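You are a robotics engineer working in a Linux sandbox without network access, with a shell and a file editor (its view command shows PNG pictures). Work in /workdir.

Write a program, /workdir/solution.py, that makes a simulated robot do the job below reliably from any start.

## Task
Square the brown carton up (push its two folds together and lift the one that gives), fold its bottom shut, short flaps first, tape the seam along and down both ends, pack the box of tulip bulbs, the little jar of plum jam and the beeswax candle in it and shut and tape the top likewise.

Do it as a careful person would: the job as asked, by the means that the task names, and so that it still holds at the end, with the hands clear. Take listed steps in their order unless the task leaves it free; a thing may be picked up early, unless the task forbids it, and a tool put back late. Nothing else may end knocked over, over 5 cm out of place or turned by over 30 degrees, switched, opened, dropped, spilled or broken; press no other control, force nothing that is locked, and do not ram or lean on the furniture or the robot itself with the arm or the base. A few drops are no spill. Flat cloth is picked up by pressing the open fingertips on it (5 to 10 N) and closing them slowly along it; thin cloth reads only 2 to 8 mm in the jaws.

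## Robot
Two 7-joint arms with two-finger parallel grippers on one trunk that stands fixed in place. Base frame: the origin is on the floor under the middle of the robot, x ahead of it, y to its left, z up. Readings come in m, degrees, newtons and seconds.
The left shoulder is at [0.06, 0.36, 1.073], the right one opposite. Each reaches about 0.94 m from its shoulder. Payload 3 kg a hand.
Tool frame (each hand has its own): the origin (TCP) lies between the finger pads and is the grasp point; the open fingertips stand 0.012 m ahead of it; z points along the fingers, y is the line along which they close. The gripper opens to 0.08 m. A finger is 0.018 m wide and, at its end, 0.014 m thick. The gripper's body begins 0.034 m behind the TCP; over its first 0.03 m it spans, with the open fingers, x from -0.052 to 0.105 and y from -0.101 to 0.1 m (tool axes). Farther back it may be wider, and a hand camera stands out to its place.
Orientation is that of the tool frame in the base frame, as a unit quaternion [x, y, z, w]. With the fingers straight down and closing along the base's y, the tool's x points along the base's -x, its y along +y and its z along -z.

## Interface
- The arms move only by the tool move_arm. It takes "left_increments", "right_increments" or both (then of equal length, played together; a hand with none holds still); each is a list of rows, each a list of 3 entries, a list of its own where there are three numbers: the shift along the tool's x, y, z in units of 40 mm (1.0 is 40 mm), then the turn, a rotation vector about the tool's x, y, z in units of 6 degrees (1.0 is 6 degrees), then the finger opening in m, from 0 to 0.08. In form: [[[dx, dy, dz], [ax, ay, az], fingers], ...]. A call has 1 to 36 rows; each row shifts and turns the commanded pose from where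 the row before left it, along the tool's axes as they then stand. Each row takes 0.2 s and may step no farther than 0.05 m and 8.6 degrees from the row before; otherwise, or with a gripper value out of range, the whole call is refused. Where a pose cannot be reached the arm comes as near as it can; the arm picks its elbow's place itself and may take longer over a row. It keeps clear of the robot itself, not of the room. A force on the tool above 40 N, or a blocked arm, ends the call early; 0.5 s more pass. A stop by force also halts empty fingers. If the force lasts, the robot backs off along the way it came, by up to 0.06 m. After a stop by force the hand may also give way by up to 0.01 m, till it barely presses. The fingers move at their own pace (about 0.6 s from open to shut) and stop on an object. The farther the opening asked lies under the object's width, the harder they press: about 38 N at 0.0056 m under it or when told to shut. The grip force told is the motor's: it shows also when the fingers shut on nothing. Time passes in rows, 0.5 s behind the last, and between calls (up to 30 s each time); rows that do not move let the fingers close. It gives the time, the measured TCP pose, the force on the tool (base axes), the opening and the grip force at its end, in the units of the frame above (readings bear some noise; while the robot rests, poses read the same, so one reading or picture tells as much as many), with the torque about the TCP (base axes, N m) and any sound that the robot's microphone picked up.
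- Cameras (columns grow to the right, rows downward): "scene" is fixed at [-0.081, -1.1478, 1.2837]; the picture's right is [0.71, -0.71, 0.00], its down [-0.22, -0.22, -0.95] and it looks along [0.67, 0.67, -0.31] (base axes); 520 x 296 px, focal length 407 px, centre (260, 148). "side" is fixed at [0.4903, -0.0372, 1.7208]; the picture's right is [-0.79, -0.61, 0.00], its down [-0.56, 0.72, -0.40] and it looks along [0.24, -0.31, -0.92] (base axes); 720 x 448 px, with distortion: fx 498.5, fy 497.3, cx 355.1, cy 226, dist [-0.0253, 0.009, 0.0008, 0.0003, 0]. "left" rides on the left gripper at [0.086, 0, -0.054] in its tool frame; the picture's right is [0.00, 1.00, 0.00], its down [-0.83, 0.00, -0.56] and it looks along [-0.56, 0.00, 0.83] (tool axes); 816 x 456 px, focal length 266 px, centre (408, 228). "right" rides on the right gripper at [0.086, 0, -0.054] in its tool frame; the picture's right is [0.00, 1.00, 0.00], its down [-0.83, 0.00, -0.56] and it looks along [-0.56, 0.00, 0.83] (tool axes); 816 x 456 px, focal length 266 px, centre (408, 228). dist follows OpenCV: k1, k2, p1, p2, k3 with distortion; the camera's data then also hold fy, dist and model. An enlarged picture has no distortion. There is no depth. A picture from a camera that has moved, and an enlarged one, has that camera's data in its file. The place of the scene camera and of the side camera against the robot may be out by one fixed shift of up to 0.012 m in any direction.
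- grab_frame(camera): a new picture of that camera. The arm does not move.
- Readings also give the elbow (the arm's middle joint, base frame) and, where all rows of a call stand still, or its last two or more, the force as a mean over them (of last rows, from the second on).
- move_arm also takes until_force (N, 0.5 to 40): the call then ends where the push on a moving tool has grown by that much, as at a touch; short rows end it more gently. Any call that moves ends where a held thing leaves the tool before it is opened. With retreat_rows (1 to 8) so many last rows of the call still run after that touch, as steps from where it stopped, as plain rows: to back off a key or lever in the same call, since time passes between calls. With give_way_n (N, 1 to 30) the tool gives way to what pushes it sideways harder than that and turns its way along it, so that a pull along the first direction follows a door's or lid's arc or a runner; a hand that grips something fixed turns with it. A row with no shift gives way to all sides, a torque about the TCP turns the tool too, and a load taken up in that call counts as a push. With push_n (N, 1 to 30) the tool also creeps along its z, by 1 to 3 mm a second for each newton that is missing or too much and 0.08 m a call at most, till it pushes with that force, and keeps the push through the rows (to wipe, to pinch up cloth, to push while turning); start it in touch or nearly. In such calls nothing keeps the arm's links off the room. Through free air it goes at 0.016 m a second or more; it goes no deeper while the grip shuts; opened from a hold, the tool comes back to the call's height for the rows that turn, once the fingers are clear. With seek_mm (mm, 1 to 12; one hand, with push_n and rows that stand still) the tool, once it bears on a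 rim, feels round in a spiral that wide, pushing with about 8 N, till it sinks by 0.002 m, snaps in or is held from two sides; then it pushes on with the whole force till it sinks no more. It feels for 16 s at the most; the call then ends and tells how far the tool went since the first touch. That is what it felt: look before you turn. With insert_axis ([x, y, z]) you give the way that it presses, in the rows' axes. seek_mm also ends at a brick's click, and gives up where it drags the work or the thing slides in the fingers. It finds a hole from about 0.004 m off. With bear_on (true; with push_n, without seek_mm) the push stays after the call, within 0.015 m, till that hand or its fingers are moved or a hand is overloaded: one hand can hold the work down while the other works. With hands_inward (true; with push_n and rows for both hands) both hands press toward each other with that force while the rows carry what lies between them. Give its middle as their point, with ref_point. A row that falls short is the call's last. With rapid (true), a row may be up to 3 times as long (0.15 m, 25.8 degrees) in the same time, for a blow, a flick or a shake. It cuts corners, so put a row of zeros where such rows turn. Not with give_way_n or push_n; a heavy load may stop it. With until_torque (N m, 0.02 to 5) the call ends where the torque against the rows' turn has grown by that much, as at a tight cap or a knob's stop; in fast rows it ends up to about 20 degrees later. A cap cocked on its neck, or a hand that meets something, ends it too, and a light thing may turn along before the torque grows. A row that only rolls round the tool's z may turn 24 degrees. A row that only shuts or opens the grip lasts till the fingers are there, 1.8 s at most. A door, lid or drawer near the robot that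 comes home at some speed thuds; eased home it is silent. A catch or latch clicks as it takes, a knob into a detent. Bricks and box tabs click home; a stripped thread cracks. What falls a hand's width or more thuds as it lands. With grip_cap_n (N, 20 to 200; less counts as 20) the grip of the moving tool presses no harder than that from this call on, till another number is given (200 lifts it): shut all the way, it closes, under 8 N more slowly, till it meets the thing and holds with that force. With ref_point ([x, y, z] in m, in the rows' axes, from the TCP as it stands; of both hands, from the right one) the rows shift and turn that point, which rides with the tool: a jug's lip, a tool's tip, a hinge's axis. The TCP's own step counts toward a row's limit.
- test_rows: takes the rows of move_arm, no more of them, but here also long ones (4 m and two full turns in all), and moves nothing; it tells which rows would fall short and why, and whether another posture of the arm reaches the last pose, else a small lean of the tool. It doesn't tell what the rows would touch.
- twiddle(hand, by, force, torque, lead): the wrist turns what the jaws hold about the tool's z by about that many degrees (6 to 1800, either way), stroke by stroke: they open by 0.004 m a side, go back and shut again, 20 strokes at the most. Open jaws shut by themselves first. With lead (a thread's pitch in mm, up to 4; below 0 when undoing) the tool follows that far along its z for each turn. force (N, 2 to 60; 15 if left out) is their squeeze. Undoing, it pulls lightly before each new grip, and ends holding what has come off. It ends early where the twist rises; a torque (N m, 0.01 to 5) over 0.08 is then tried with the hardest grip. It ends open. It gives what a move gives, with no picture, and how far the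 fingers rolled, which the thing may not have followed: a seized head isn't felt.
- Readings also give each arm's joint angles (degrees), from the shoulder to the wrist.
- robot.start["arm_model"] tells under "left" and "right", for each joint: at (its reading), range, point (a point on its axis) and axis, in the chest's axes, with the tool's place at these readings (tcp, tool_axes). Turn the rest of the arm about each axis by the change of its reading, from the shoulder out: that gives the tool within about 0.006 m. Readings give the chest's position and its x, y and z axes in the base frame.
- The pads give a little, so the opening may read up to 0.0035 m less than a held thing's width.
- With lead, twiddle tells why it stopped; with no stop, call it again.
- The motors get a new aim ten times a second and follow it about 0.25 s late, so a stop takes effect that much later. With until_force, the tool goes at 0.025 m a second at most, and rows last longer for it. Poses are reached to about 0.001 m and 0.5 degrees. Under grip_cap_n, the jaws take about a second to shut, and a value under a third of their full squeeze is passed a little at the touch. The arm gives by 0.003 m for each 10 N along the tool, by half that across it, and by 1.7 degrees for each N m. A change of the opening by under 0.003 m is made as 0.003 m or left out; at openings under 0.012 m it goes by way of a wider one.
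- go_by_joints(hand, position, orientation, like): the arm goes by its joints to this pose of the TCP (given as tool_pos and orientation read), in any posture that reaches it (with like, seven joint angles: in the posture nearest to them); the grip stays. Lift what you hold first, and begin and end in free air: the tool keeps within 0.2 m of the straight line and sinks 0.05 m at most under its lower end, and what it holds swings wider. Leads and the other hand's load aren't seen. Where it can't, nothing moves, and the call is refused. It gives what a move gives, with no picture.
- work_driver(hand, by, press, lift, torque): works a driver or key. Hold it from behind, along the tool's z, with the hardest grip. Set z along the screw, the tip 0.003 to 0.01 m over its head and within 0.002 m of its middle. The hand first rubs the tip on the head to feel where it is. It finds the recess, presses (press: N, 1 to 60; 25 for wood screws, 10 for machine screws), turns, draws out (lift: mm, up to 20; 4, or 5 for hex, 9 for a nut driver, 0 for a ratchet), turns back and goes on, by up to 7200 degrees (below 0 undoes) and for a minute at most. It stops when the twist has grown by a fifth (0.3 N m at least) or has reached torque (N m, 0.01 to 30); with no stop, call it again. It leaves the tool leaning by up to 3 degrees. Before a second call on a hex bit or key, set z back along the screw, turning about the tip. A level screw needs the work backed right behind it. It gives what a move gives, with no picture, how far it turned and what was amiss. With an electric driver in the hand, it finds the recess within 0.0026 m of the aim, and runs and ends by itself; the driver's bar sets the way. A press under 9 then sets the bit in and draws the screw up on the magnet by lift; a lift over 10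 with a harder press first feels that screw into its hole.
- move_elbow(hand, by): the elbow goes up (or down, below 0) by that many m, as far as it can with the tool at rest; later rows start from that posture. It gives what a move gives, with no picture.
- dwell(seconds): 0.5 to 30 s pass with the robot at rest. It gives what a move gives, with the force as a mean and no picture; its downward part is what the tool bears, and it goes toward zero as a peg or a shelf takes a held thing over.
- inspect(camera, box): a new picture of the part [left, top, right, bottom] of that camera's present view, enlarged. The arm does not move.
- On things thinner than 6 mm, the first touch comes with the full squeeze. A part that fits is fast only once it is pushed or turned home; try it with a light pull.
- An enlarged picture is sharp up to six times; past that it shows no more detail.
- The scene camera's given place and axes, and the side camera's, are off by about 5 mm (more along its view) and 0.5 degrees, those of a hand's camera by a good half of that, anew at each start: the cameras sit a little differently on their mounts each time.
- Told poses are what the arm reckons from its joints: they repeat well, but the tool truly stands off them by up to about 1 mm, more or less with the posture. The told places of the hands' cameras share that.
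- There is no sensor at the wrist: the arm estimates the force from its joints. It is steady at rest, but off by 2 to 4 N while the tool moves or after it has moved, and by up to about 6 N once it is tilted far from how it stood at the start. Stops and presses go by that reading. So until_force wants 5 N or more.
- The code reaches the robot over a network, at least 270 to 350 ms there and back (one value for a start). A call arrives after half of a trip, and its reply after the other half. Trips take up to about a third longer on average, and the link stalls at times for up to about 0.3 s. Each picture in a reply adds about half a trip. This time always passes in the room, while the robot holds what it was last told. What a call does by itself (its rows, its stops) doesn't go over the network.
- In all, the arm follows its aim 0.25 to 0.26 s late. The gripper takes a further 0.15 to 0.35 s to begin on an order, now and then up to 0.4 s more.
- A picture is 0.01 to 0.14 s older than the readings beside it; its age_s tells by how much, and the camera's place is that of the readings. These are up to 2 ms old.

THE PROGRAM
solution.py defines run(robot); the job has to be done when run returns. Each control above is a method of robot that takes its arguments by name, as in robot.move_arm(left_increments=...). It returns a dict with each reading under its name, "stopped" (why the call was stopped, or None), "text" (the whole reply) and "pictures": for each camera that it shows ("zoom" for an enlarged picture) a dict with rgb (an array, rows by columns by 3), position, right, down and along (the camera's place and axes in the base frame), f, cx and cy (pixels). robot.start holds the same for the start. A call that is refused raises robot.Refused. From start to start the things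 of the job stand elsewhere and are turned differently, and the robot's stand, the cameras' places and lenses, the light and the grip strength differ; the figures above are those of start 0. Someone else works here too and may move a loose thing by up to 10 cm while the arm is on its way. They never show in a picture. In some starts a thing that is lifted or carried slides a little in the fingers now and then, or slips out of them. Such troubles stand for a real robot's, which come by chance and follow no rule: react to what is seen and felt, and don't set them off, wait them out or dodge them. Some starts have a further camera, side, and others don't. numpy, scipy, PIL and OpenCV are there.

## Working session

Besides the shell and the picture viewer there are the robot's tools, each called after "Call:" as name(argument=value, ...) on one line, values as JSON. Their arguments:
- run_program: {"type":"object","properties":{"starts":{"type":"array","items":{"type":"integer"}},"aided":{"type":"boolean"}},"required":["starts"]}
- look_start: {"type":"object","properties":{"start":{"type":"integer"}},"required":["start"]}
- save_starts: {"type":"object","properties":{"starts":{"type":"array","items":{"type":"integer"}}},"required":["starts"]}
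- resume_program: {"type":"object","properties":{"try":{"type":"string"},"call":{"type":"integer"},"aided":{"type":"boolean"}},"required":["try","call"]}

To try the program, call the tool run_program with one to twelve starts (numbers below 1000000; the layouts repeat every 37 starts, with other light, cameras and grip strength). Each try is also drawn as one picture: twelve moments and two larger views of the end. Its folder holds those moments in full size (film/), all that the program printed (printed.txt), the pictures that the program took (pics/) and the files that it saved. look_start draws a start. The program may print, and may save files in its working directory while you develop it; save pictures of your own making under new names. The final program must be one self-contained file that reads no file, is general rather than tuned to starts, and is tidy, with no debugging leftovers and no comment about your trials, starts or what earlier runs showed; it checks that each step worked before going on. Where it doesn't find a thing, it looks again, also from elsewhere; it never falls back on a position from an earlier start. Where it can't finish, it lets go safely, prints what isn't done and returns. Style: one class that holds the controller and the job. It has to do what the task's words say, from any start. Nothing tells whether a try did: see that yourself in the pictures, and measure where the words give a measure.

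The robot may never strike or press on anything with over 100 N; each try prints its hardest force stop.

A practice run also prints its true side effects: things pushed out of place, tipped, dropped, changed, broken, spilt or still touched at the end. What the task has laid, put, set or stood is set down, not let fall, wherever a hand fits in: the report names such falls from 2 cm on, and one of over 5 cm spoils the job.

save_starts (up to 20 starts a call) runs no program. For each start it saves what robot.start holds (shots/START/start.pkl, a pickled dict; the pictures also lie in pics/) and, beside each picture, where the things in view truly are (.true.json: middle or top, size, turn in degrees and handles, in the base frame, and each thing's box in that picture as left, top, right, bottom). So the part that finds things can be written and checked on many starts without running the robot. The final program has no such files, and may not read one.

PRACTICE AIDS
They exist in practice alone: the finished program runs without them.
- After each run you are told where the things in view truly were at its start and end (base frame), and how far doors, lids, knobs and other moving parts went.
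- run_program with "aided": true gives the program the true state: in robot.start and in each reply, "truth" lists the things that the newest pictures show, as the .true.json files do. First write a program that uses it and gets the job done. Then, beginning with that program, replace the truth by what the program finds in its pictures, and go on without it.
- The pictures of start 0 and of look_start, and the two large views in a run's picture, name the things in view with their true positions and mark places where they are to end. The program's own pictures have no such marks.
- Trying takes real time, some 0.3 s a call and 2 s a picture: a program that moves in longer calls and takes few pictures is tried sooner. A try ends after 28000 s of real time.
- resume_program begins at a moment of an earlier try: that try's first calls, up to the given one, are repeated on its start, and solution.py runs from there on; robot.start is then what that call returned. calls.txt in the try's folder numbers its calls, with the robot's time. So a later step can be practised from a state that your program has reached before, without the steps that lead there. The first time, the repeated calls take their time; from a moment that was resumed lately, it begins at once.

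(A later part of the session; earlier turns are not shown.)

Call:
run_program(starts=[172,173,174,175,176,177,178,179,180,181,182,183])

```text
start 172: the program ran to its end; ended at 1055 s after 399 calls; force stops 0; side effects: none; picture: runs/141_start172/film.png
truly, at the start (base frame, m): brown carton middle [0.69, -0.23, 0.772], turned -90.0 degrees; box of tulip bulbs middle [0.602, 0.012, 0.791], turned 100.0 degrees; brown carton inside top [0.648, -0.23, 0.843], turned -90.0 degrees; little jar of plum jam middle [0.69, -0.545, 0.804], turned -90.0 degrees; beeswax candle middle [0.73, -0.05, 0.797], turned -90.0 degrees; brown carton back bottom flap middle [0.607, -0.37, 0.781], turned to 0.0 degrees (shut 90.0, open 0.0); brown carton right bottom flap middle [0.61, -0.4, 0.774], turned to -0.0 degrees (shut 90.0, open 0.0); brown carton front bottom flap middle [0.607, -0.23, 0.772], turned to 0.0 degrees (shut 90.0, open 0.0); brown carton left bottom flap middle [0.61, -0.2, 0.778], turned to 0.0 degrees (shut 90.0, open 0.0); brown carton back wall middle [0.69, -0.37, 0.781], turned to 178.0 degrees (shut 90.0, open 0.0); brown carton right wall middle [0.69, -0.401, 0.774], turned to 2.0 degrees (shut 90.0, open 0.0); brown carton left wall middle [0.69, -0.2, 0.778], turned to 2.0 degrees (shut 90.0, open 0.0); brown carton back top flap middle [0.774, -0.37, 0.781], turned to 0.0 degrees (shut 90.0, open 0.0)
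truly, at the end (base frame, m): brown carton middle [0.617, -0.198, 0.82], turned 164.0 degrees; box of tulip bulbs middle [0.679, -0.137, 0.798], turned 103.0 degrees; brown carton inside top [0.637, -0.129, 0.778], turned 164.0 degrees; little jar of plum jam middle [0.587, -0.082, 0.811], turned 50.0 degrees; beeswax candle middle [0.584, -0.144, 0.804], turned -173.0 degrees; brown carton front top flap middle [0.627, -0.164, 0.868], turned to 90.2 degrees (shut 90.0, open 0.0); teal tape gun middle [0.733, -0.675, 0.799], turned 0.0 degrees; light swift arm middle [0.602, -0.475, 0.679], turned -90.0 degrees; brown carton left top flap middle [0.697, -0.148, 0.864], turned to 89.9 degrees (shut 90.0, open 0.0); brown carton right top flap middle [0.57, -0.108, 0.864], turned to 89.9 degrees (shut 90.0, open 0.0)
truly, parts that move: brown carton back bottom flap turns from 90 (shut) to 0 (open) degrees: 0 at the start, -4.5 to 90.3 on the way, 90 at the end; brown carton right bottom flap turns from 90 (shut) to 0 (open) degrees: -0 at the start, -0 to 137.9 on the way, 89.7 at the end; brown carton front bottom flap turns from 90 (shut) to 0 (open) degrees: 0 at the start, -0.4 to 90.4 on the way, 90 at the end; brown carton left bottom flap turns from 90 (shut) to 0 (open) degrees: 0 at the start, 0 to 128.8 on the way, 89.7 at the end; brown carton back wall turns from 90 (shut) to 0 (open) degrees: 178 at the start, 45 to 178 on the way, 92.7 at the end; brown carton right wall turns from 90 (shut) to 0 (open) degrees: 2 at the start, 2 to 135 on the way, 87.3 at the end; brown carton left wall turns from 90 (shut) to 0 (open) degrees: 2 at the start, 2 to 135 on the way, 87.3 at the end; brown carton back top flap turns from 90 (shut) to 0 (open) degrees: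 0 at the start, -110.9 to 90.3 on the way, 90.2 at the end

start 173: the program ran to its end; ended at 1110 s after 415 calls; force stops 0; side effects: none; picture: runs/141_start173/film.png
truly, at the start (base frame, m): brown carton middle [0.713, -0.253, 0.772], turned -96.0 degrees; box of tulip bulbs middle [0.618, -0.061, 0.791], turned 69.0 degrees; brown carton inside top [0.671, -0.249, 0.843], turned -96.0 degrees; little jar of plum jam middle [0.705, -0.528, 0.804], turned -64.0 degrees; beeswax candle middle [0.762, -0.041, 0.797], turned -65.0 degrees; brown carton back bottom flap middle [0.615, -0.383, 0.781], turned to 0.0 degrees (shut 90.0, open 0.0); brown carton right bottom flap middle [0.616, -0.414, 0.774], turned to -0.0 degrees (shut 90.0, open 0.0); brown carton back wall middle [0.699, -0.392, 0.781], turned to 178.0 degrees (shut 90.0, open 0.0); brown carton front bottom flap middle [0.63, -0.244, 0.772], turned to 0.0 degrees (shut 90.0, open 0.0); brown carton left bottom flap middle [0.637, -0.215, 0.778], turned to 0.0 degrees (shut 90.0, open 0.0); brown carton right top flap middle [0.775, -0.431, 0.774], turned to -0.0 degrees (shut 90.0, open 0.0); brown carton back top flap middle [0.782, -0.401, 0.781], turned to 0.0 degrees (shut 90.0, open 0.0); arm rest board middle [0.635, -0.475, 0.66], turned 180.0 degrees; brown carton left wall middle [0.716, -0.223, 0.778], turned to 2.0 degrees (shut 90.0, open 0.0)
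truly, at the end (base frame, m): brown carton middle [0.616, -0.205, 0.82], turned 162.0 degrees; box of tulip bulbs middle [0.679, -0.144, 0.798], turned 101.0 degrees; brown carton inside top [0.638, -0.136, 0.778], turned 162.0 degrees; little jar of plum jam middle [0.588, -0.089, 0.811], turned 75.0 degrees; beeswax candle middle [0.587, -0.152, 0.804], turned -149.0 degrees; brown carton front top flap middle [0.627, -0.171, 0.868], turned to 90.2 degrees (shut 90.0, open 0.0); brown carton left top flap middle [0.697, -0.157, 0.864], turned to 89.9 degrees (shut 90.0, open 0.0); brown carton right top flap middle [0.572, -0.114, 0.864], turned to 89.9 degrees (shut 90.0, open 0.0)
truly, parts that move: brown carton back bottom flap turns from 90 (shut) to 0 (open) degrees: 0 at the start, -3.6 to 90.3 on the way, 90 at the end; brown carton right bottom flap turns from 90 (shut) to 0 (open) degrees: -0 at the start, -0 to 130.9 on the way, 89.7 at the end; brown carton back wall turns from 90 (shut) to 0 (open) degrees: 178 at the start, 45 to 178 on the way, 92.7 at the end; brown carton front bottom flap turns from 90 (shut) to 0 (open) degrees: 0 at the start, -0.1 to 90.4 on the way, 90 at the end; brown carton left bottom flap turns from 90 (shut) to 0 (open) degrees: 0 at the start, 0 to 132.9 on the way, 89.7 at the end; brown carton right top flap turns from 90 (shut) to 0 (open) degrees: -0 at the start, -117.7 to 99.1 on the way, 89.9 at the end; brown carton back top flap turns from 90 (shut) to 0 (open) degrees: 0 at the start, -110.4 to 90.3 on the way, 90.2 at the end; brown carton left wall turns from 90 (shut) to 0 (open) degrees: 2 at the start, 2 to 135 on the way, 87.3 at the end

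start 174: the program ran to its end; ended at 1126 s after 433 calls; force stops 0; side effects: none; picture: runs/141_start174/film.png
truly, at the start (base frame, m): brown carton middle [0.64, -0.315, 0.772], turned -2.0 degrees; box of tulip bulbs middle [0.632, -0.01, 0.791], turned 91.0 degrees; brown carton inside top [0.638, -0.357, 0.843], turned -2.0 degrees; little jar of plum jam middle [0.68, -0.536, 0.804], turned -79.0 degrees; beeswax candle middle [0.73, -0.073, 0.797], turned -80.0 degrees; brown carton left bottom flap middle [0.606, -0.394, 0.778], turned to 0.0 degrees (shut 90.0, open 0.0); brown carton front bottom flap middle [0.636, -0.399, 0.772], turned to 0.0 degrees (shut 90.0, open 0.0); brown carton left wall middle [0.609, -0.314, 0.778], turned to 2.0 degrees (shut 90.0, open 0.0); brown carton left top flap middle [0.613, -0.234, 0.778], turned to 0.0 degrees (shut 90.0, open 0.0); brown carton front top flap middle [0.643, -0.232, 0.772], turned to 0.0 degrees (shut 90.0, open 0.0); brown carton back bottom flap middle [0.776, -0.405, 0.781], turned to 0.0 degrees (shut 90.0, open 0.0); brown carton back wall middle [0.779, -0.321, 0.781], turned to 178.0 degrees (shut 90.0, open 0.0); brown carton back top flap middle [0.783, -0.237, 0.781], turned to 0.0 degrees (shut 90.0, open 0.0); brown carton right bottom flap middle [0.806, -0.402, 0.774], turned to -0.0 degrees (shut 90.0, open 0.0)
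truly, at the end (base frame, m): brown carton middle [0.614, -0.203, 0.82], turned 162.0 degrees; box of tulip bulbs middle [0.681, -0.144, 0.798], turned 102.0 degrees; brown carton inside top [0.636, -0.135, 0.778], turned 162.0 degrees; little jar of plum jam middle [0.587, -0.087, 0.811], turned 92.0 degrees; beeswax candle middle [0.585, -0.151, 0.804], turned -75.0 degrees; brown carton front top flap middle [0.625, -0.169, 0.868], turned to 90.2 degrees (shut 90.0, open 0.0); teal tape gun middle [0.744, -0.68, 0.799], turned 5.0 degrees; brown carton left top flap middle [0.696, -0.156, 0.864], turned to 89.9 degrees (shut 90.0, open 0.0); brown carton right top flap middle [0.571, -0.112, 0.864], turned to 89.9 degrees (shut 90.0, open 0.0)
truly, parts that move: brown carton left bottom flap turns from 90 (shut) to 0 (open) degrees: 0 at the start, 0 to 133.2 on the way, 89.7 at the end; brown carton front bottom flap turns from 90 (shut) to 0 (open) degrees: 0 at the start, -0.5 to 90.4 on the way, 90 at the end; brown carton left wall turns from 90 (shut) to 0 (open) degrees: 2 at the start, 2 to 135 on the way, 87.3 at the end; brown carton left top flap turns from 90 (shut) to 0 (open) degrees: 0 at the start, -107.3 to 101.2 on the way, 89.9 at the end; brown carton front top flap turns from 90 (shut) to 0 (open) degrees: 0 at the start, -112.1 to 90.4 on the way, 90.2 at the end; brown carton back bottom flap turns from 90 (shut) to 0 (open) degrees: 0 at the start, -3.3 to 90.3 on the way, 90 at the end; brown carton back wall turns from 90 (shut) to 0 (open) degrees: 178 at the start, 45 to 178 on the way, 92.7 at the end; brown carton back top flap turns from 90 (shut) to 0 (open) degrees: 0 at the start, -111.4 to 90.3 on the way, 90.2 at the end

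start 175: the program ran to its end; ended at 1134 s after 420 calls; force stops 0; side effects: none; picture: runs/141_start175/film.png
truly, at the start (base frame, m): brown carton middle [0.707, -0.248, 0.772], turned -74.0 degrees; box of tulip bulbs middle [0.606, -0.055, 0.791], turned 58.0 degrees; brown carton inside top [0.667, -0.26, 0.843], turned -74.0 degrees; little jar of plum jam middle [0.68, -0.533, 0.804], turned -74.0 degrees; beeswax candle middle [0.702, -0.03, 0.797], turned -68.0 degrees; brown carton back bottom flap middle [0.666, -0.406, 0.781], turned to 0.0 degrees (shut 90.0, open 0.0); brown carton front bottom flap middle [0.627, -0.271, 0.772], turned to 0.0 degrees (shut 90.0, open 0.0); brown carton left bottom flap middle [0.622, -0.241, 0.778], turned to 0.0 degrees (shut 90.0, open 0.0); brown carton right bottom flap middle [0.678, -0.433, 0.774], turned to -0.0 degrees (shut 90.0, open 0.0); brown carton left wall middle [0.699, -0.219, 0.778], turned to 2.0 degrees (shut 90.0, open 0.0); brown carton left top flap middle [0.776, -0.197, 0.778], turned to 0.0 degrees (shut 90.0, open 0.0); brown carton back wall middle [0.746, -0.382, 0.781], turned to 178.0 degrees (shut 90.0, open 0.0); brown carton right wall middle [0.755, -0.411, 0.774], turned to 2.0 degrees (shut 90.0, open 0.0); brown carton front top flap middle [0.788, -0.224, 0.772], turned to 0.0 degrees (shut 90.0, open 0.0); arm rest board middle [0.635, -0.475, 0.66], turned 180.0 degrees
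truly, at the end (base frame, m): brown carton middle [0.616, -0.204, 0.82], turned 162.0 degrees; box of tulip bulbs middle [0.68, -0.146, 0.798], turned 102.0 degrees; brown carton inside top [0.637, -0.136, 0.778], turned 162.0 degrees; little jar of plum jam middle [0.589, -0.088, 0.811], turned 94.0 degrees; beeswax candle middle [0.584, -0.15, 0.804], turned -62.0 degrees; brown carton front top flap middle [0.627, -0.17, 0.868], turned to 90.2 degrees (shut 90.0, open 0.0); brown carton left top flap middle [0.697, -0.156, 0.864], turned to 89.9 degrees (shut 90.0, open 0.0); brown carton right top flap middle [0.572, -0.113, 0.864], turned to 89.9 degrees (shut 90.0, open 0.0)
truly, parts that move: brown carton back bottom flap turns from 90 (shut) to 0 (open) degrees: 0 at the start, -3.9 to 90.3 on the way, 90 at the end; brown carton front bottom flap turns from 90 (shut) to 0 (open) degrees: 0 at the start, -0.2 to 90.4 on the way, 90 at the end; brown carton left bottom flap turns from 90 (shut) to 0 (open) degrees: 0 at the start, 0 to 130.1 on the way, 89.7 at the end; brown carton right bottom flap turns from 90 (shut) to 0 (open) degrees: -0 at the start, -0 to 131.3 on the way, 89.7 at the end; brown carton left wall turns from 90 (shut) to 0 (open) degrees: 2 at the start, 2 to 135 on the way, 87.4 at the end; brown carton left top flap turns from 90 (shut) to 0 (open) degrees: 0 at the start, -110.5 to 105.4 on the way, 89.9 at the end; brown carton back wall turns from 90 (shut) to 0 (open) degrees: 178 at the start, 45 to 178 on the way, 92.6 at the end; brown carton right wall turns from 90 (shut) to 0 (open) degrees: 2 at the start, 2 to 135 on the way, 87.4 at the end

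start 176: the program ran to its end; ended at 1358 s after 470 calls; force stops 0; side effects: none; picture: runs/141_start176/film.png
truly, at the start (base frame, m): brown carton middle [0.742, -0.219, 0.772], turned -99.0 degrees; box of tulip bulbs middle [0.62, -0.03, 0.791], turned -90.0 degrees; brown carton inside top [0.7, -0.212, 0.843], turned -99.0 degrees; little jar of plum jam middle [0.69, -0.545, 0.804], turned -90.0 degrees; beeswax candle middle [0.73, -0.05, 0.797], turned -90.0 degrees; brown carton back bottom flap middle [0.636, -0.343, 0.781], turned to 0.0 degrees (shut 90.0, open 0.0); brown carton right bottom flap middle [0.635, -0.374, 0.774], turned to -0.0 degrees (shut 90.0, open 0.0); brown carton front bottom flap middle [0.659, -0.205, 0.772], turned to 0.0 degrees (shut 90.0, open 0.0); brown carton left bottom flap middle [0.668, -0.176, 0.778], turned to 0.0 degrees (shut 90.0, open 0.0); brown carton back wall middle [0.719, -0.357, 0.781], turned to 178.0 degrees (shut 90.0, open 0.0); brown carton right wall middle [0.714, -0.387, 0.774], turned to 2.0 degrees (shut 90.0, open 0.0); brown carton left wall middle [0.747, -0.189, 0.778], turned to 2.0 degrees (shut 90.0, open 0.0); light swift arm middle [0.602, -0.475, 0.679], turned -90.0 degrees
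truly, at the end (base frame, m): brown carton middle [0.615, -0.198, 0.82], turned 164.0 degrees; box of tulip bulbs middle [0.678, -0.138, 0.798], turned -77.0 degrees; brown carton inside top [0.634, -0.129, 0.778], turned 164.0 degrees; little jar of plum jam middle [0.583, -0.081, 0.811], turned 51.0 degrees; beeswax candle middle [0.582, -0.145, 0.804], turned -172.0 degrees; brown carton front top flap middle [0.625, -0.164, 0.868], turned to 90.2 degrees (shut 90.0, open 0.0); teal tape gun middle [0.732, -0.676, 0.799], turned -1.0 degrees; light swift arm middle [0.602, -0.475, 0.679], turned -90.0 degrees; brown carton left top flap middle [0.695, -0.147, 0.864], turned to 89.9 degrees (shut 90.0, open 0.0); brown carton right top flap middle [0.568, -0.109, 0.864], turned to 89.9 degrees (shut 90.0, open 0.0)
truly, parts that move: brown carton back bottom flap turns from 90 (shut) to 0 (open) degrees: 0 at the start, -4.5 to 90.3 on the way, 90 at the end; brown carton right bottom flap turns from 90 (shut) to 0 (open) degrees: -0 at the start, -0 to 130.6 on the way, 89.7 at the end; brown carton front bottom flap turns from 90 (shut) to 0 (open) degrees: 0 at the start, 0 to 90.4 on the way, 90 at the end; brown carton left bottom flap turns from 90 (shut) to 0 (open) degrees: 0 at the start, 0 to 130.7 on the way, 89.7 at the end; brown carton back wall turns from 90 (shut) to 0 (open) degrees: 178 at the start, 45 to 178 on the way, 92.7 at the end; brown carton right wall turns from 90 (shut) to 0 (open) degrees: 2 at the start, 2 to 135 on the way, 87.3 at the end; brown carton left wall turns from 90 (shut) to 0 (open) degrees: 2 at the start, 2 to 135 on the way, 87.3 at the end; brown carton back top flap turns from 90 (shut) to 0 (open) degrees: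 0 at the start, -112.5 to 90.3 on the way, 90.2 at the end
Trying to tape the top: stopped in row 4 (right hand): the held thing left the tool; the commanded pose is now the measured one
Trying to tape the top: the fingers have lost their hold

start 177: the program ran to its end; ended at 1094 s after 405 calls; force stops 0; side effects: none; picture: runs/141_start177/film.png
truly, at the start (base frame, m): brown carton middle [0.706, -0.226, 0.772], turned -116.0 degrees; box of tulip bulbs middle [0.595, -0.001, 0.791], turned -97.0 degrees; brown carton inside top [0.668, -0.207, 0.843], turned -116.0 degrees; little jar of plum jam middle [0.717, -0.534, 0.804], turned -73.0 degrees; beeswax candle middle [0.746, -0.066, 0.797], turned -97.0 degrees; brown carton right bottom flap middle [0.559, -0.343, 0.774], turned to -0.0 degrees (shut 90.0, open 0.0); brown carton back bottom flap middle [0.569, -0.315, 0.781], turned to 0.0 degrees (shut 90.0, open 0.0); brown carton back wall middle [0.644, -0.352, 0.781], turned to 178.0 degrees (shut 90.0, open 0.0); checked napkin middle [0.969, 0.066, 0.807], its own corners [[1.05, -0.029, 0.783], [0.895, 0.105, 0.775], [1.008, 0.147, 0.775], [1.03, 0.123, 0.775]], 23% lying open; brown carton front bottom flap middle [0.631, -0.189, 0.772], turned to 0.0 degrees (shut 90.0, open 0.0); brown carton left bottom flap middle [0.647, -0.164, 0.778], turned to 0.0 degrees (shut 90.0, open 0.0); brown carton back top flap middle [0.72, -0.389, 0.781], turned to 0.0 degrees (shut 90.0, open 0.0); linen tray middle [0.99, 0.065, 0.781], turned -90.0 degrees; brown carton left wall middle [0.719, -0.199, 0.778], turned to 2.0 degrees (shut 90.0, open 0.0)
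truly, at the end (base frame, m): brown carton middle [0.62, -0.197, 0.82], turned 164.0 degrees; box of tulip bulbs middle [0.683, -0.136, 0.798], turned -77.0 degrees; brown carton inside top [0.64, -0.128, 0.778], turned 164.0 degrees; little jar of plum jam middle [0.59, -0.08, 0.811], turned 131.0 degrees; beeswax candle middle [0.585, -0.143, 0.804], turned -89.0 degrees; brown carton front top flap middle [0.63, -0.163, 0.868], turned to 90.2 degrees (shut 90.0, open 0.0); brown carton left top flap middle [0.7, -0.147, 0.864], turned to 89.9 degrees (shut 90.0, open 0.0); brown carton right top flap middle [0.573, -0.108, 0.864], turned to 89.9 degrees (shut 90.0, open 0.0)
truly, parts that move: brown carton right bottom flap turns from 90 (shut) to 0 (open) degrees: -0 at the start, -0 to 129.3 on the way, 89.7 at the end; brown carton back bottom flap turns from 90 (shut) to 0 (open) degrees: 0 at the start, -4.3 to 90.3 on the way, 90 at the end; brown carton back wall turns from 90 (shut) to 0 (open) degrees: 178 at the start, 45 to 178 on the way, 92.7 at the end; brown carton front bottom flap turns from 90 (shut) to 0 (open) degrees: 0 at the start, -0.3 to 90.4 on the way, 90 at the end; brown carton left bottom flap turns from 90 (shut) to 0 (open) degrees: 0 at the start, 0 to 132.7 on the way, 89.7 at the end; brown carton back top flap turns from 90 (shut) to 0 (open) degrees: 0 at the start, -112.2 to 90.3 on the way, 90.2 at the end; brown carton left wall turns from 90 (shut) to 0 (open) degrees: 2 at the start, 2 to 135 on the way, 87.3 at the end; brown carton right wall turns from 90 (shut) to 0 (open) degrees: 2 at the start, 2 to 135 on the way, 87.3 at the end

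start 178: the program ran to its end; ended at 1074 s after 404 calls; force stops 0; side effects: none; picture: runs/141_start178/film.png
truly, at the start (base frame, m): brown carton middle [0.722, -0.238, 0.772], turned -68.0 degrees; box of tulip bulbs middle [0.608, -0.013, 0.791], turned -90.0 degrees; brown carton inside top [0.683, -0.254, 0.843], turned -68.0 degrees; little jar of plum jam middle [0.663, -0.524, 0.804], turned -77.0 degrees; beeswax candle middle [0.708, -0.06, 0.797], turned -105.0 degrees; brown carton left bottom flap middle [0.636, -0.241, 0.778], turned to 0.0 degrees (shut 90.0, open 0.0); brown carton front bottom flap middle [0.644, -0.27, 0.772], turned to 0.0 degrees (shut 90.0, open 0.0); brown carton back bottom flap middle [0.697, -0.4, 0.781], turned to 0.0 degrees (shut 90.0, open 0.0); brown carton left wall middle [0.71, -0.211, 0.778], turned to 2.0 degrees (shut 90.0, open 0.0)
truly, at the end (base frame, m): brown carton middle [0.616, -0.197, 0.82], turned 166.0 degrees; box of tulip bulbs middle [0.678, -0.135, 0.798], turned -75.0 degrees; brown carton inside top [0.634, -0.127, 0.778], turned 166.0 degrees; little jar of plum jam middle [0.585, -0.084, 0.811], turned 97.0 degrees; beeswax candle middle [0.584, -0.143, 0.804], turned -98.0 degrees; brown carton front top flap middle [0.625, -0.162, 0.868], turned to 90.1 degrees (shut 90.0, open 0.0); teal tape gun middle [0.72, -0.675, 0.799], turned 6.0 degrees; brown carton right top flap middle [0.567, -0.109, 0.864], turned to 89.8 degrees (shut 90.0, open 0.0); brown carton left top flap middle [0.695, -0.145, 0.864], turned to 89.8 degrees (shut 90.0, open 0.0)
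truly, parts that move: brown carton left bottom flap turns from 90 (shut) to 0 (open) degrees: 0 at the start, 0 to 131.1 on the way, 89.7 at the end; brown carton front bottom flap turns from 90 (shut) to 0 (open) degrees: 0 at the start, -0.1 to 90.4 on the way, 90 at the end; brown carton back bottom flap turns from 90 (shut) to 0 (open) degrees: 0 at the start, -3 to 90.3 on the way, 90 at the end; brown carton left wall turns from 90 (shut) to 0 (open) degrees: 2 at the start, 2 to 135 on the way, 87.4 at the end; brown carton right bottom flap turns from 90 (shut) to 0 (open) degrees: -0 at the start, -0 to 130.5 on the way, 89.7 at the end; brown carton back wall turns from 90 (shut) to 0 (open) degrees: 178 at the start, 45 to 178 on the way, 92.6 at the end; brown carton left top flap turns from 90 (shut) to 0 (open) degrees: 0 at the start, -109.2 to 103.2 on the way, 89.8 at the end; brown carton front top flap turns from 90 (shut) to 0 (open) degrees: 0 at the start, -112.2 to 90.4 on the way, 90.1 at the end

start 179: the program ran to its end; ended at 1098 s after 400 calls; force stops 0; side effects: none; picture: runs/141_start179/film.png
truly, at the start (base frame, m): box of tulip bulbs middle [0.617, 0.006, 0.791], turned 38.0 degrees; brown carton inside top [0.687, -0.212, 0.843], turned -126.0 degrees; little jar of plum jam middle [0.719, -0.53, 0.804], turned -93.0 degrees; beeswax candle middle [0.716, -0.043, 0.797], turned -112.0 degrees; brown carton right bottom flap middle [0.556, -0.327, 0.774], turned to -0.0 degrees (shut 90.0, open 0.0); brown carton back bottom flap middle [0.571, -0.3, 0.781], turned to 0.0 degrees (shut 90.0, open 0.0); brown carton left bottom flap middle [0.674, -0.165, 0.778], turned to 0.0 degrees (shut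 90.0, open 0.0); brown carton right wall middle [0.62, -0.374, 0.774], turned to 2.0 degrees (shut 90.0, open 0.0); brown carton front bottom flap middle [0.653, -0.187, 0.772], turned to 0.0 degrees (shut 90.0, open 0.0); brown carton back wall middle [0.638, -0.35, 0.781], turned to 178.0 degrees (shut 90.0, open 0.0); brown carton right top flap middle [0.685, -0.421, 0.774], turned to -0.0 degrees (shut 90.0, open 0.0); brown carton back top flap middle [0.706, -0.399, 0.781], turned to 0.0 degrees (shut 90.0, open 0.0); brown carton left wall middle [0.738, -0.212, 0.778], turned to 2.0 degrees (shut 90.0, open 0.0)
truly, at the end (base frame, m): brown carton middle [0.618, -0.198, 0.82], turned 163.0 degrees; box of tulip bulbs middle [0.682, -0.137, 0.798], turned 102.0 degrees; brown carton inside top [0.639, -0.13, 0.778], turned 163.0 degrees; little jar of plum jam middle [0.591, -0.083, 0.811], turned 48.0 degrees; beeswax candle middle [0.585, -0.143, 0.804], turned -107.0 degrees; brown carton front top flap middle [0.628, -0.164, 0.868], turned to 90.2 degrees (shut 90.0, open 0.0); brown carton left top flap middle [0.699, -0.149, 0.864], turned to 89.9 degrees (shut 90.0, open 0.0); brown carton right top flap middle [0.573, -0.108, 0.864], turned to 89.9 degrees (shut 90.0, open 0.0)
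truly, parts that move: brown carton right bottom flap turns from 90 (shut) to 0 (open) degrees: -0 at the start, -0 to 131 on the way, 89.7 at the end; brown carton back bottom flap turns from 90 (shut) to 0 (open) degrees: 0 at the start, -3.3 to 90.3 on the way, 90 at the end; brown carton left bottom flap turns from 90 (shut) to 0 (open) degrees: 0 at the start, 0 to 130.8 on the way, 89.7 at the end; brown carton right wall turns from 90 (shut) to 0 (open) degrees: 2 at the start, 2 to 135 on the way, 87.3 at the end; brown carton front bottom flap turns from 90 (shut) to 0 (open) degrees: 0 at the start, -0.6 to 90.4 on the way, 90 at the end; brown carton back wall turns from 90 (shut) to 0 (open) degrees: 178 at the start, 45 to 178 on the way, 92.7 at the end; brown carton right top flap turns from 90 (shut) to 0 (open) degrees: -0 at the start, -109.2 to 98.4 on the way, 89.9 at the end; brown carton back top flap turns from 90 (shut) to 0 (open) degrees: 0 at the start, -112 to 90.3 on the way, 90.2 at the end

start 180: the program ran to its end; ended at 1075 s after 396 calls; force stops 0; side effects: none; picture: runs/141_start180/film.png
truly, at the start (base frame, m): brown carton middle [0.675, -0.245, 0.772], turned -86.0 degrees; box of tulip bulbs middle [0.635, 0.01, 0.791], turned -12.0 degrees; brown carton inside top [0.633, -0.248, 0.843], turned -86.0 degrees; little jar of plum jam middle [0.676, -0.53, 0.804], turned -104.0 degrees; beeswax candle middle [0.751, -0.074, 0.797], turned -116.0 degrees; brown carton back bottom flap middle [0.601, -0.39, 0.781], turned to 0.0 degrees (shut 90.0, open 0.0); brown carton right bottom flap middle [0.607, -0.42, 0.774], turned to -0.0 degrees (shut 90.0, open 0.0); brown carton back wall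 middle [0.684, -0.384, 0.781], turned to 178.0 degrees (shut 90.0, open 0.0); brown carton front bottom flap middle [0.591, -0.251, 0.772], turned to 0.0 degrees (shut 90.0, open 0.0); brown carton left bottom flap middle [0.593, -0.22, 0.778], turned to 0.0 degrees (shut 90.0, open 0.0); brown carton back top flap middle [0.768, -0.378, 0.781], turned to 0.0 degrees (shut 90.0, open 0.0); brown carton left wall middle [0.673, -0.215, 0.778], turned to 2.0 degrees (shut 90.0, open 0.0); light swift arm middle [0.602, -0.475, 0.679], turned -90.0 degrees; brown carton front top flap middle [0.758, -0.239, 0.772], turned to 0.0 degrees (shut 90.0, open 0.0); brown carton left top flap middle [0.752, -0.209, 0.778], turned to 0.0 degrees (shut 90.0, open 0.0); arm rest board middle [0.635, -0.475, 0.66], turned 180.0 degrees
truly, at the end (base frame, m): brown carton middle [0.618, -0.198, 0.82], turned 164.0 degrees; box of tulip bulbs middle [0.68, -0.135, 0.798], turned -77.0 degrees; brown carton inside top [0.637, -0.129, 0.778], turned 164.0 degrees; little jar of plum jam middle [0.588, -0.083, 0.811], turned 66.0 degrees; beeswax candle middle [0.587, -0.145, 0.804], turned -138.0 degrees; brown carton front top flap middle [0.628, -0.164, 0.868], turned to 90.2 degrees (shut 90.0, open 0.0); teal tape gun middle [0.727, -0.682, 0.799], turned -8.0 degrees; light swift arm middle [0.602, -0.475, 0.679], turned -90.0 degrees; brown carton left top flap middle [0.698, -0.147, 0.864], turned to 89.9 degrees (shut 90.0, open 0.0); brown carton right top flap middle [0.571, -0.109, 0.864], turned to 89.9 degrees (shut 90.0, open 0.0)
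truly, parts that move: brown carton back bottom flap turns from 90 (shut) to 0 (open) degrees: 0 at the start, -4.2 to 90.3 on the way, 90 at the end; brown carton right bottom flap turns from 90 (shut) to 0 (open) degrees: -0 at the start, -0 to 130.8 on the way, 89.7 at the end; brown carton back wall turns from 90 (shut) to 0 (open) degrees: 178 at the start, 45 to 178 on the way, 92.6 at the end; brown carton front bottom flap turns from 90 (shut) to 0 (open) degrees: 0 at the start, -0.4 to 90.5 on the way, 90 at the end; brown carton left bottom flap turns from 90 (shut) to 0 (open) degrees: 0 at the start, 0 to 136.1 on the way, 89.7 at the end; brown carton back top flap turns from 90 (shut) to 0 (open) degrees: 0 at the start, -112.7 to 90.3 on the way, 90.2 at the end; brown carton left wall turns from 90 (shut) to 0 (open) degrees: 2 at the start, 2 to 135 on the way, 87.4 at the end; brown carton front top flap turns from 90 (shut) to 0 (open) degrees: 0 at the start, -112.6 to 90.4 on the way, 90.2 at the end

start 181: the program ran to its end; ended at 1216 s after 444 calls; force stops 0; side effects: none; picture: runs/141_start181/film.png
truly, at the start (base frame, m): brown carton middle [0.683, -0.242, 0.772], turned -78.0 degrees; box of tulip bulbs middle [0.619, -0.041, 0.791], turned 53.0 degrees; brown carton inside top [0.642, -0.251, 0.843], turned -78.0 degrees; little jar of plum jam middle [0.726, -0.545, 0.804], turned -86.0 degrees; beeswax candle middle [0.729, -0.027, 0.797], turned -73.0 degrees; brown carton back bottom flap middle [0.631, -0.397, 0.781], turned to 0.0 degrees (shut 90.0, open 0.0); brown carton right bottom flap middle [0.641, -0.426, 0.774], turned to -0.0 degrees (shut 90.0, open 0.0); brown carton front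 bottom flap middle [0.601, -0.26, 0.772], turned to 0.0 degrees (shut 90.0, open 0.0); brown carton back wall middle [0.713, -0.379, 0.781], turned to 178.0 degrees (shut 90.0, open 0.0); brown carton right wall middle [0.719, -0.409, 0.774], turned to 2.0 degrees (shut 90.0, open 0.0); brown carton left bottom flap middle [0.598, -0.23, 0.778], turned to 0.0 degrees (shut 90.0, open 0.0); brown carton left wall middle [0.676, -0.213, 0.778], turned to 2.0 degrees (shut 90.0, open 0.0); brown carton back top flap middle [0.795, -0.361, 0.781], turned to 0.0 degrees (shut 90.0, open 0.0); light swift arm middle [0.602, -0.475, 0.679], turned -90.0 degrees; brown carton left top flap middle [0.754, -0.196, 0.778], turned to 0.0 degrees (shut 90.0, open 0.0); brown carton front top flap middle [0.765, -0.224, 0.772], turned to 0.0 degrees (shut 90.0, open 0.0)
truly, at the end (base frame, m): brown carton middle [0.616, -0.203, 0.82], turned 162.0 degrees; box of tulip bulbs middle [0.68, -0.144, 0.798], turned 100.0 degrees; brown carton inside top [0.638, -0.135, 0.778], turned 162.0 degrees; little jar of plum jam middle [0.589, -0.087, 0.811], turned 52.0 degrees; beeswax candle middle [0.584, -0.148, 0.804], turned -98.0 degrees; brown carton front top flap middle [0.627, -0.169, 0.868], turned to 90.2 degrees (shut 90.0, open 0.0); light swift arm middle [0.602, -0.475, 0.679], turned -90.0 degrees; teal tape gun middle [0.73, -0.698, 0.799], turned 3.0 degrees; brown carton left top flap middle [0.698, -0.155, 0.864], turned to 89.9 degrees (shut 90.0, open 0.0); brown carton right top flap middle [0.573, -0.112, 0.864], turned to 89.9 degrees (shut 90.0, open 0.0)
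truly, parts that move: brown carton back bottom flap turns from 90 (shut) to 0 (open) degrees: 0 at the start, -3.8 to 90.3 on the way, 90 at the end; brown carton right bottom flap turns from 90 (shut) to 0 (open) degrees: -0 at the start, -0 to 130.6 on the way, 89.7 at the end; brown carton front bottom flap turns from 90 (shut) to 0 (open) degrees: 0 at the start, -0.5 to 90.4 on the way, 90 at the end; brown carton back wall turns from 90 (shut) to 0 (open) degrees: 178 at the start, 45 to 178 on the way, 92.4 at the end; brown carton right wall turns from 90 (shut) to 0 (open) degrees: 2 at the start, 2 to 135 on the way, 87.6 at the end; brown carton left bottom flap turns from 90 (shut) to 0 (open) degrees: 0 at the start, 0 to 133.7 on the way, 89.7 at the end; brown carton left wall turns from 90 (shut) to 0 (open) degrees: 2 at the start, 2 to 135 on the way, 87.6 at the end; brown carton back top flap turns from 90 (shut) to 0 (open) degrees: 0 at the start, -111.2 to 90.3 on the way, 90.2 at the end
Trying to tape the top: stopped in row 5 (right hand): the held thing left the tool; the commanded pose is now the measured one

start 182: the program ran to its end; ended at 1090 s after 405 calls; force stops 0; side effects: none; picture: runs/141_start182/film.png
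truly, at the start (base frame, m): brown carton middle [0.74, -0.31, 0.772], turned -92.0 degrees; box of tulip bulbs middle [0.588, -0.075, 0.791], turned 101.0 degrees; brown carton inside top [0.698, -0.308, 0.843], turned -92.0 degrees; little jar of plum jam middle [0.676, -0.574, 0.804], turned -75.0 degrees; beeswax candle middle [0.727, -0.082, 0.797], turned -64.0 degrees; brown carton back bottom flap middle [0.651, -0.446, 0.781], turned to 0.0 degrees (shut 90.0, open 0.0); brown carton front bottom flap middle [0.657, -0.306, 0.772], turned to 0.0 degrees (shut 90.0, open 0.0); brown carton left bottom flap middle [0.662, -0.276, 0.778], turned to 0.0 degrees (shut 90.0, open 0.0); brown carton right bottom flap middle [0.654, -0.476, 0.774], turned to -0.0 degrees (shut 90.0, open 0.0); brown carton back wall middle [0.735, -0.449, 0.781], turned to 178.0 degrees (shut 90.0, open 0.0); brown carton left wall middle [0.742, -0.279, 0.778], turned to 2.0 degrees (shut 90.0, open 0.0)
truly, at the end (base frame, m): brown carton middle [0.615, -0.199, 0.82], turned 164.0 degrees; box of tulip bulbs middle [0.678, -0.138, 0.798], turned 102.0 degrees; brown carton inside top [0.635, -0.131, 0.778], turned 164.0 degrees; little jar of plum jam middle [0.585, -0.084, 0.811], turned 95.0 degrees; beeswax candle middle [0.582, -0.145, 0.804], turned 94.0 degrees; brown carton front top flap middle [0.625, -0.165, 0.868], turned to 90.2 degrees (shut 90.0, open 0.0); brown carton left top flap middle [0.695, -0.149, 0.864], turned to 89.9 degrees (shut 90.0, open 0.0); brown carton right top flap middle [0.568, -0.11, 0.864], turned to 89.9 degrees (shut 90.0, open 0.0)
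truly, parts that move: brown carton back bottom flap turns from 90 (shut) to 0 (open) degrees: 0 at the start, -3.3 to 90.3 on the way, 90 at the end; brown carton front bottom flap turns from 90 (shut) to 0 (open) degrees: 0 at the start, -0.5 to 90.4 on the way, 90 at the end; brown carton left bottom flap turns from 90 (shut) to 0 (open) degrees: 0 at the start, 0 to 132 on the way, 89.7 at the end; brown carton right bottom flap turns from 90 (shut) to 0 (open) degrees: -0 at the start, -0 to 130.9 on the way, 89.7 at the end; brown carton back wall turns from 90 (shut) to 0 (open) degrees: 178 at the start, 45 to 178 on the way, 92.7 at the end; brown carton left wall turns from 90 (shut) to 0 (open) degrees: 2 at the start, 2 to 135 on the way, 87.3 at the end; brown carton back top flap turns from 90 (shut) to 0 (open) degrees: 0 at the start, -112.2 to 90.3 on the way, 90.2 at the end; brown carton left top flap turns from 90 (shut) to 0 (open) degrees: 0 at the start, -108.5 to 103.5 on the way, 89.9 at the end

start 183: the program ran to its end; ended at 1272 s after 462 calls; force stops 0; side effects: none; picture: runs/141_start183/film.png
truly, at the start (base frame, m): brown carton middle [0.742, -0.225, 0.772], turned -84.0 degrees; box of tulip bulbs middle [0.607, -0.034, 0.791], turned -131.0 degrees; brown carton inside top [0.7, -0.229, 0.843], turned -84.0 degrees; little jar of plum jam middle [0.676, -0.53, 0.804], turned -95.0 degrees; beeswax candle middle [0.715, -0.07, 0.797], turned -63.0 degrees; brown carton left bottom flap middle [0.66, -0.203, 0.778], turned to 0.0 degrees (shut 90.0, open 0.0); brown carton left wall middle [0.739, -0.195, 0.778], turned to 2.0 degrees (shut 90.0, open 0.0); brown carton front bottom flap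 middle [0.659, -0.233, 0.772], turned to 0.0 degrees (shut 90.0, open 0.0); brown carton left top flap middle [0.819, -0.187, 0.778], turned to 0.0 degrees (shut 90.0, open 0.0); brown carton front top flap middle [0.826, -0.217, 0.772], turned to 0.0 degrees (shut 90.0, open 0.0); checked napkin middle [0.969, 0.065, 0.807], its own corners [[1.05, -0.03, 0.783], [0.895, 0.105, 0.775], [1.008, 0.147, 0.775], [1.03, 0.122, 0.775]], 23% lying open; brown carton back bottom flap middle [0.672, -0.372, 0.781], turned to 0.0 degrees (shut 90.0, open 0.0); brown carton right bottom flap middle [0.679, -0.402, 0.774], turned to -0.0 degrees (shut 90.0, open 0.0)
truly, at the end (base frame, m): brown carton middle [0.615, -0.203, 0.82], turned 162.0 degrees; box of tulip bulbs middle [0.681, -0.143, 0.798], turned -79.0 degrees; brown carton inside top [0.637, -0.134, 0.778], turned 162.0 degrees; little jar of plum jam middle [0.589, -0.089, 0.811], turned 75.0 degrees; beeswax candle middle [0.583, -0.151, 0.804], turned -91.0 degrees; brown carton front top flap middle [0.626, -0.169, 0.868], turned to 90.2 degrees (shut 90.0, open 0.0); teal tape gun middle [0.731, -0.672, 0.799], turned -7.0 degrees; brown carton left top flap middle [0.698, -0.155, 0.864], turned to 89.9 degrees (shut 90.0, open 0.0); brown carton right top flap middle [0.573, -0.113, 0.864], turned to 89.9 degrees (shut 90.0, open 0.0)
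truly, parts that move: brown carton left bottom flap turns from 90 (shut) to 0 (open) degrees: 0 at the start, 0 to 130.3 on the way, 89.7 at the end; brown carton left wall turns from 90 (shut) to 0 (open) degrees: 2 at the start, 2 to 135 on the way, 88.4 at the end; brown carton front bottom flap turns from 90 (shut) to 0 (open) degrees: 0 at the start, -0.1 to 90.5 on the way, 90 at the end; brown carton left top flap turns from 90 (shut) to 0 (open) degrees: 0 at the start, -107 to 103.8 on the way, 89.9 at the end; brown carton front top flap turns from 90 (shut) to 0 (open) degrees: 0 at the start, -113.6 to 90.4 on the way, 90.2 at the end; brown carton back bottom flap turns from 90 (shut) to 0 (open) degrees: 0 at the start, -3.9 to 90.3 on the way, 90 at the end; brown carton right bottom flap turns from 90 (shut) to 0 (open) degrees: -0 at the start, -0 to 133.1 on the way, 89.7 at the end; brown carton back wall turns from 90 (shut) to 0 (open) degrees: 178 at the start, 45 to 178 on the way, 91.6 at the end
Trying to pack the beeswax candle: stopped in row 5 (right hand): the held thing left the tool; the commanded pose is now the measured one
Trying to tape the top: stopped in row 13 (right hand): the held thing left the tool; the commanded pose is now the measured one
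```

```bash
cd /workdir && cmp solution.py tmp/final_7.py && echo same && python3 tapepics.py tmp/v.png '141_*' && python3 -c "
from PIL import Image; print(Image.open('tmp/v.png').size)"; wc solution.py; cat tapepics.py
```

```text
same
runs/141_start172 4
runs/141_start173 4
runs/141_start174 4
runs/141_start175 4
runs/141_start176 4
runs/141_start177 4
runs/141_start178 4
runs/141_start179 4
runs/141_start180 4
runs/141_start181 4
runs/141_start182 4
runs/141_start183 4
(1320, 1920)
 1711 11771 97299 solution.py
import sys,glob,re,json
from PIL import Image
# the program's own close looks at the two ends after each taping
rows=[]
for d in sorted(sum([glob.glob('runs/'+p) for p in sys.argv[2:]],[])):
    P=sorted(glob.glob(d+'/pics/*_right.json'),key=lambda f:int(f.split('/')[-1].split('_')[0])); got=[]
    for f in P:
        c=json.load(open(f)); p=c['position']
        if abs(abs(p[0]-0.633)-0.215)<0.03 and abs(p[1]+0.135)<0.12 and abs(c['along'][2]+0.83)<0.02 and (abs(p[2]-1.091)<0.008 or abs(p[2]-1.022)<0.008): got.append(f[:-5]+'.png')
    print(d,len(got)); rows.append(got)
W,H=330,160
im=Image.new('RGB',(W*4,H*len(rows)))
for r,got in enumerate(rows):
    for k,f in enumerate(got[-4:]): im.paste(Image.open(f).crop((243,130,573,290)),(k*W,r*H))
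im.save(sys.argv[1])
```

View /workdir/tmp/v.png

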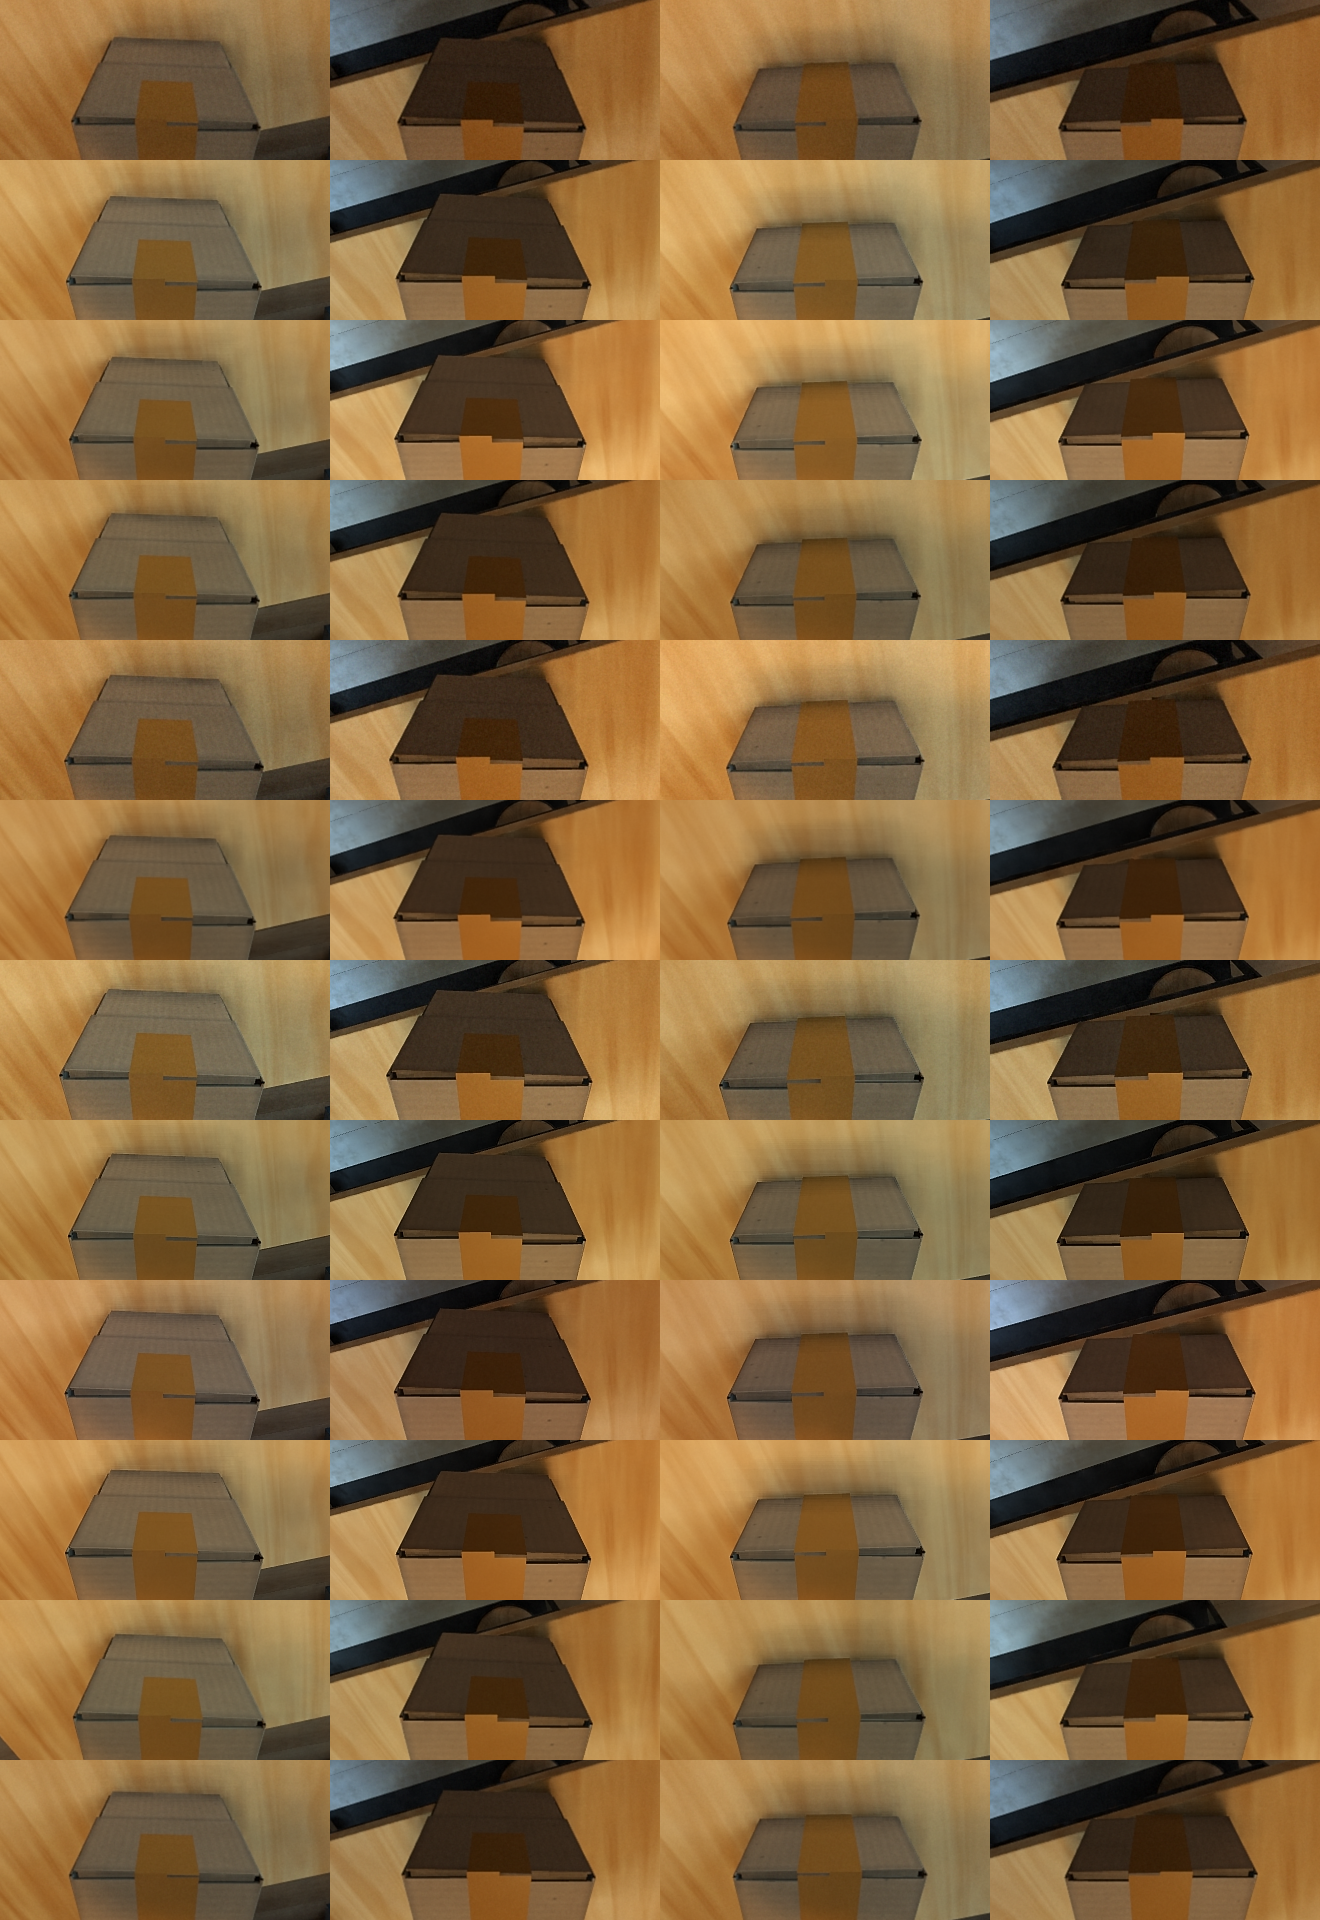

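```bash
cd /workdir && ls runs/141_start176 runs/141_start176/film; for d in runs/141_*; do echo == $d; tail -n 12 $d/printed.txt; done
```

```text
runs/141_start176:
calls.txt
film
film.png
pics
printed.txt
solution.py

runs/141_start176/film:
00_0s.png
01_72s.png
02_111s.png
03_162s.png
04_229s.png
05_327s.png
06_453s.png
07_635s.png
08_882s.png
09_1032s.png
10_1211s.png
11_1358s.png
== runs/141_start172
== runs/141_start173
== runs/141_start174
== runs/141_start175
== runs/141_start176
Trying to tape the top: stopped in row 4 (right hand): the held thing left the tool; the commanded pose is now the measured one
Trying to tape the top: the fingers have lost their hold
== runs/141_start177
== runs/141_start178
== runs/141_start179
== runs/141_start180
== runs/141_start181
Trying to tape the top: stopped in row 5 (right hand): the held thing left the tool; the commanded pose is now the measured one
== runs/141_start182
== runs/141_start183
Trying to pack the beeswax candle: stopped in row 5 (right hand): the held thing left the tool; the commanded pose is now the measured one
Trying to tape the top: stopped in row 13 (right hand): the held thing left the tool; the commanded pose is now the measured one
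```

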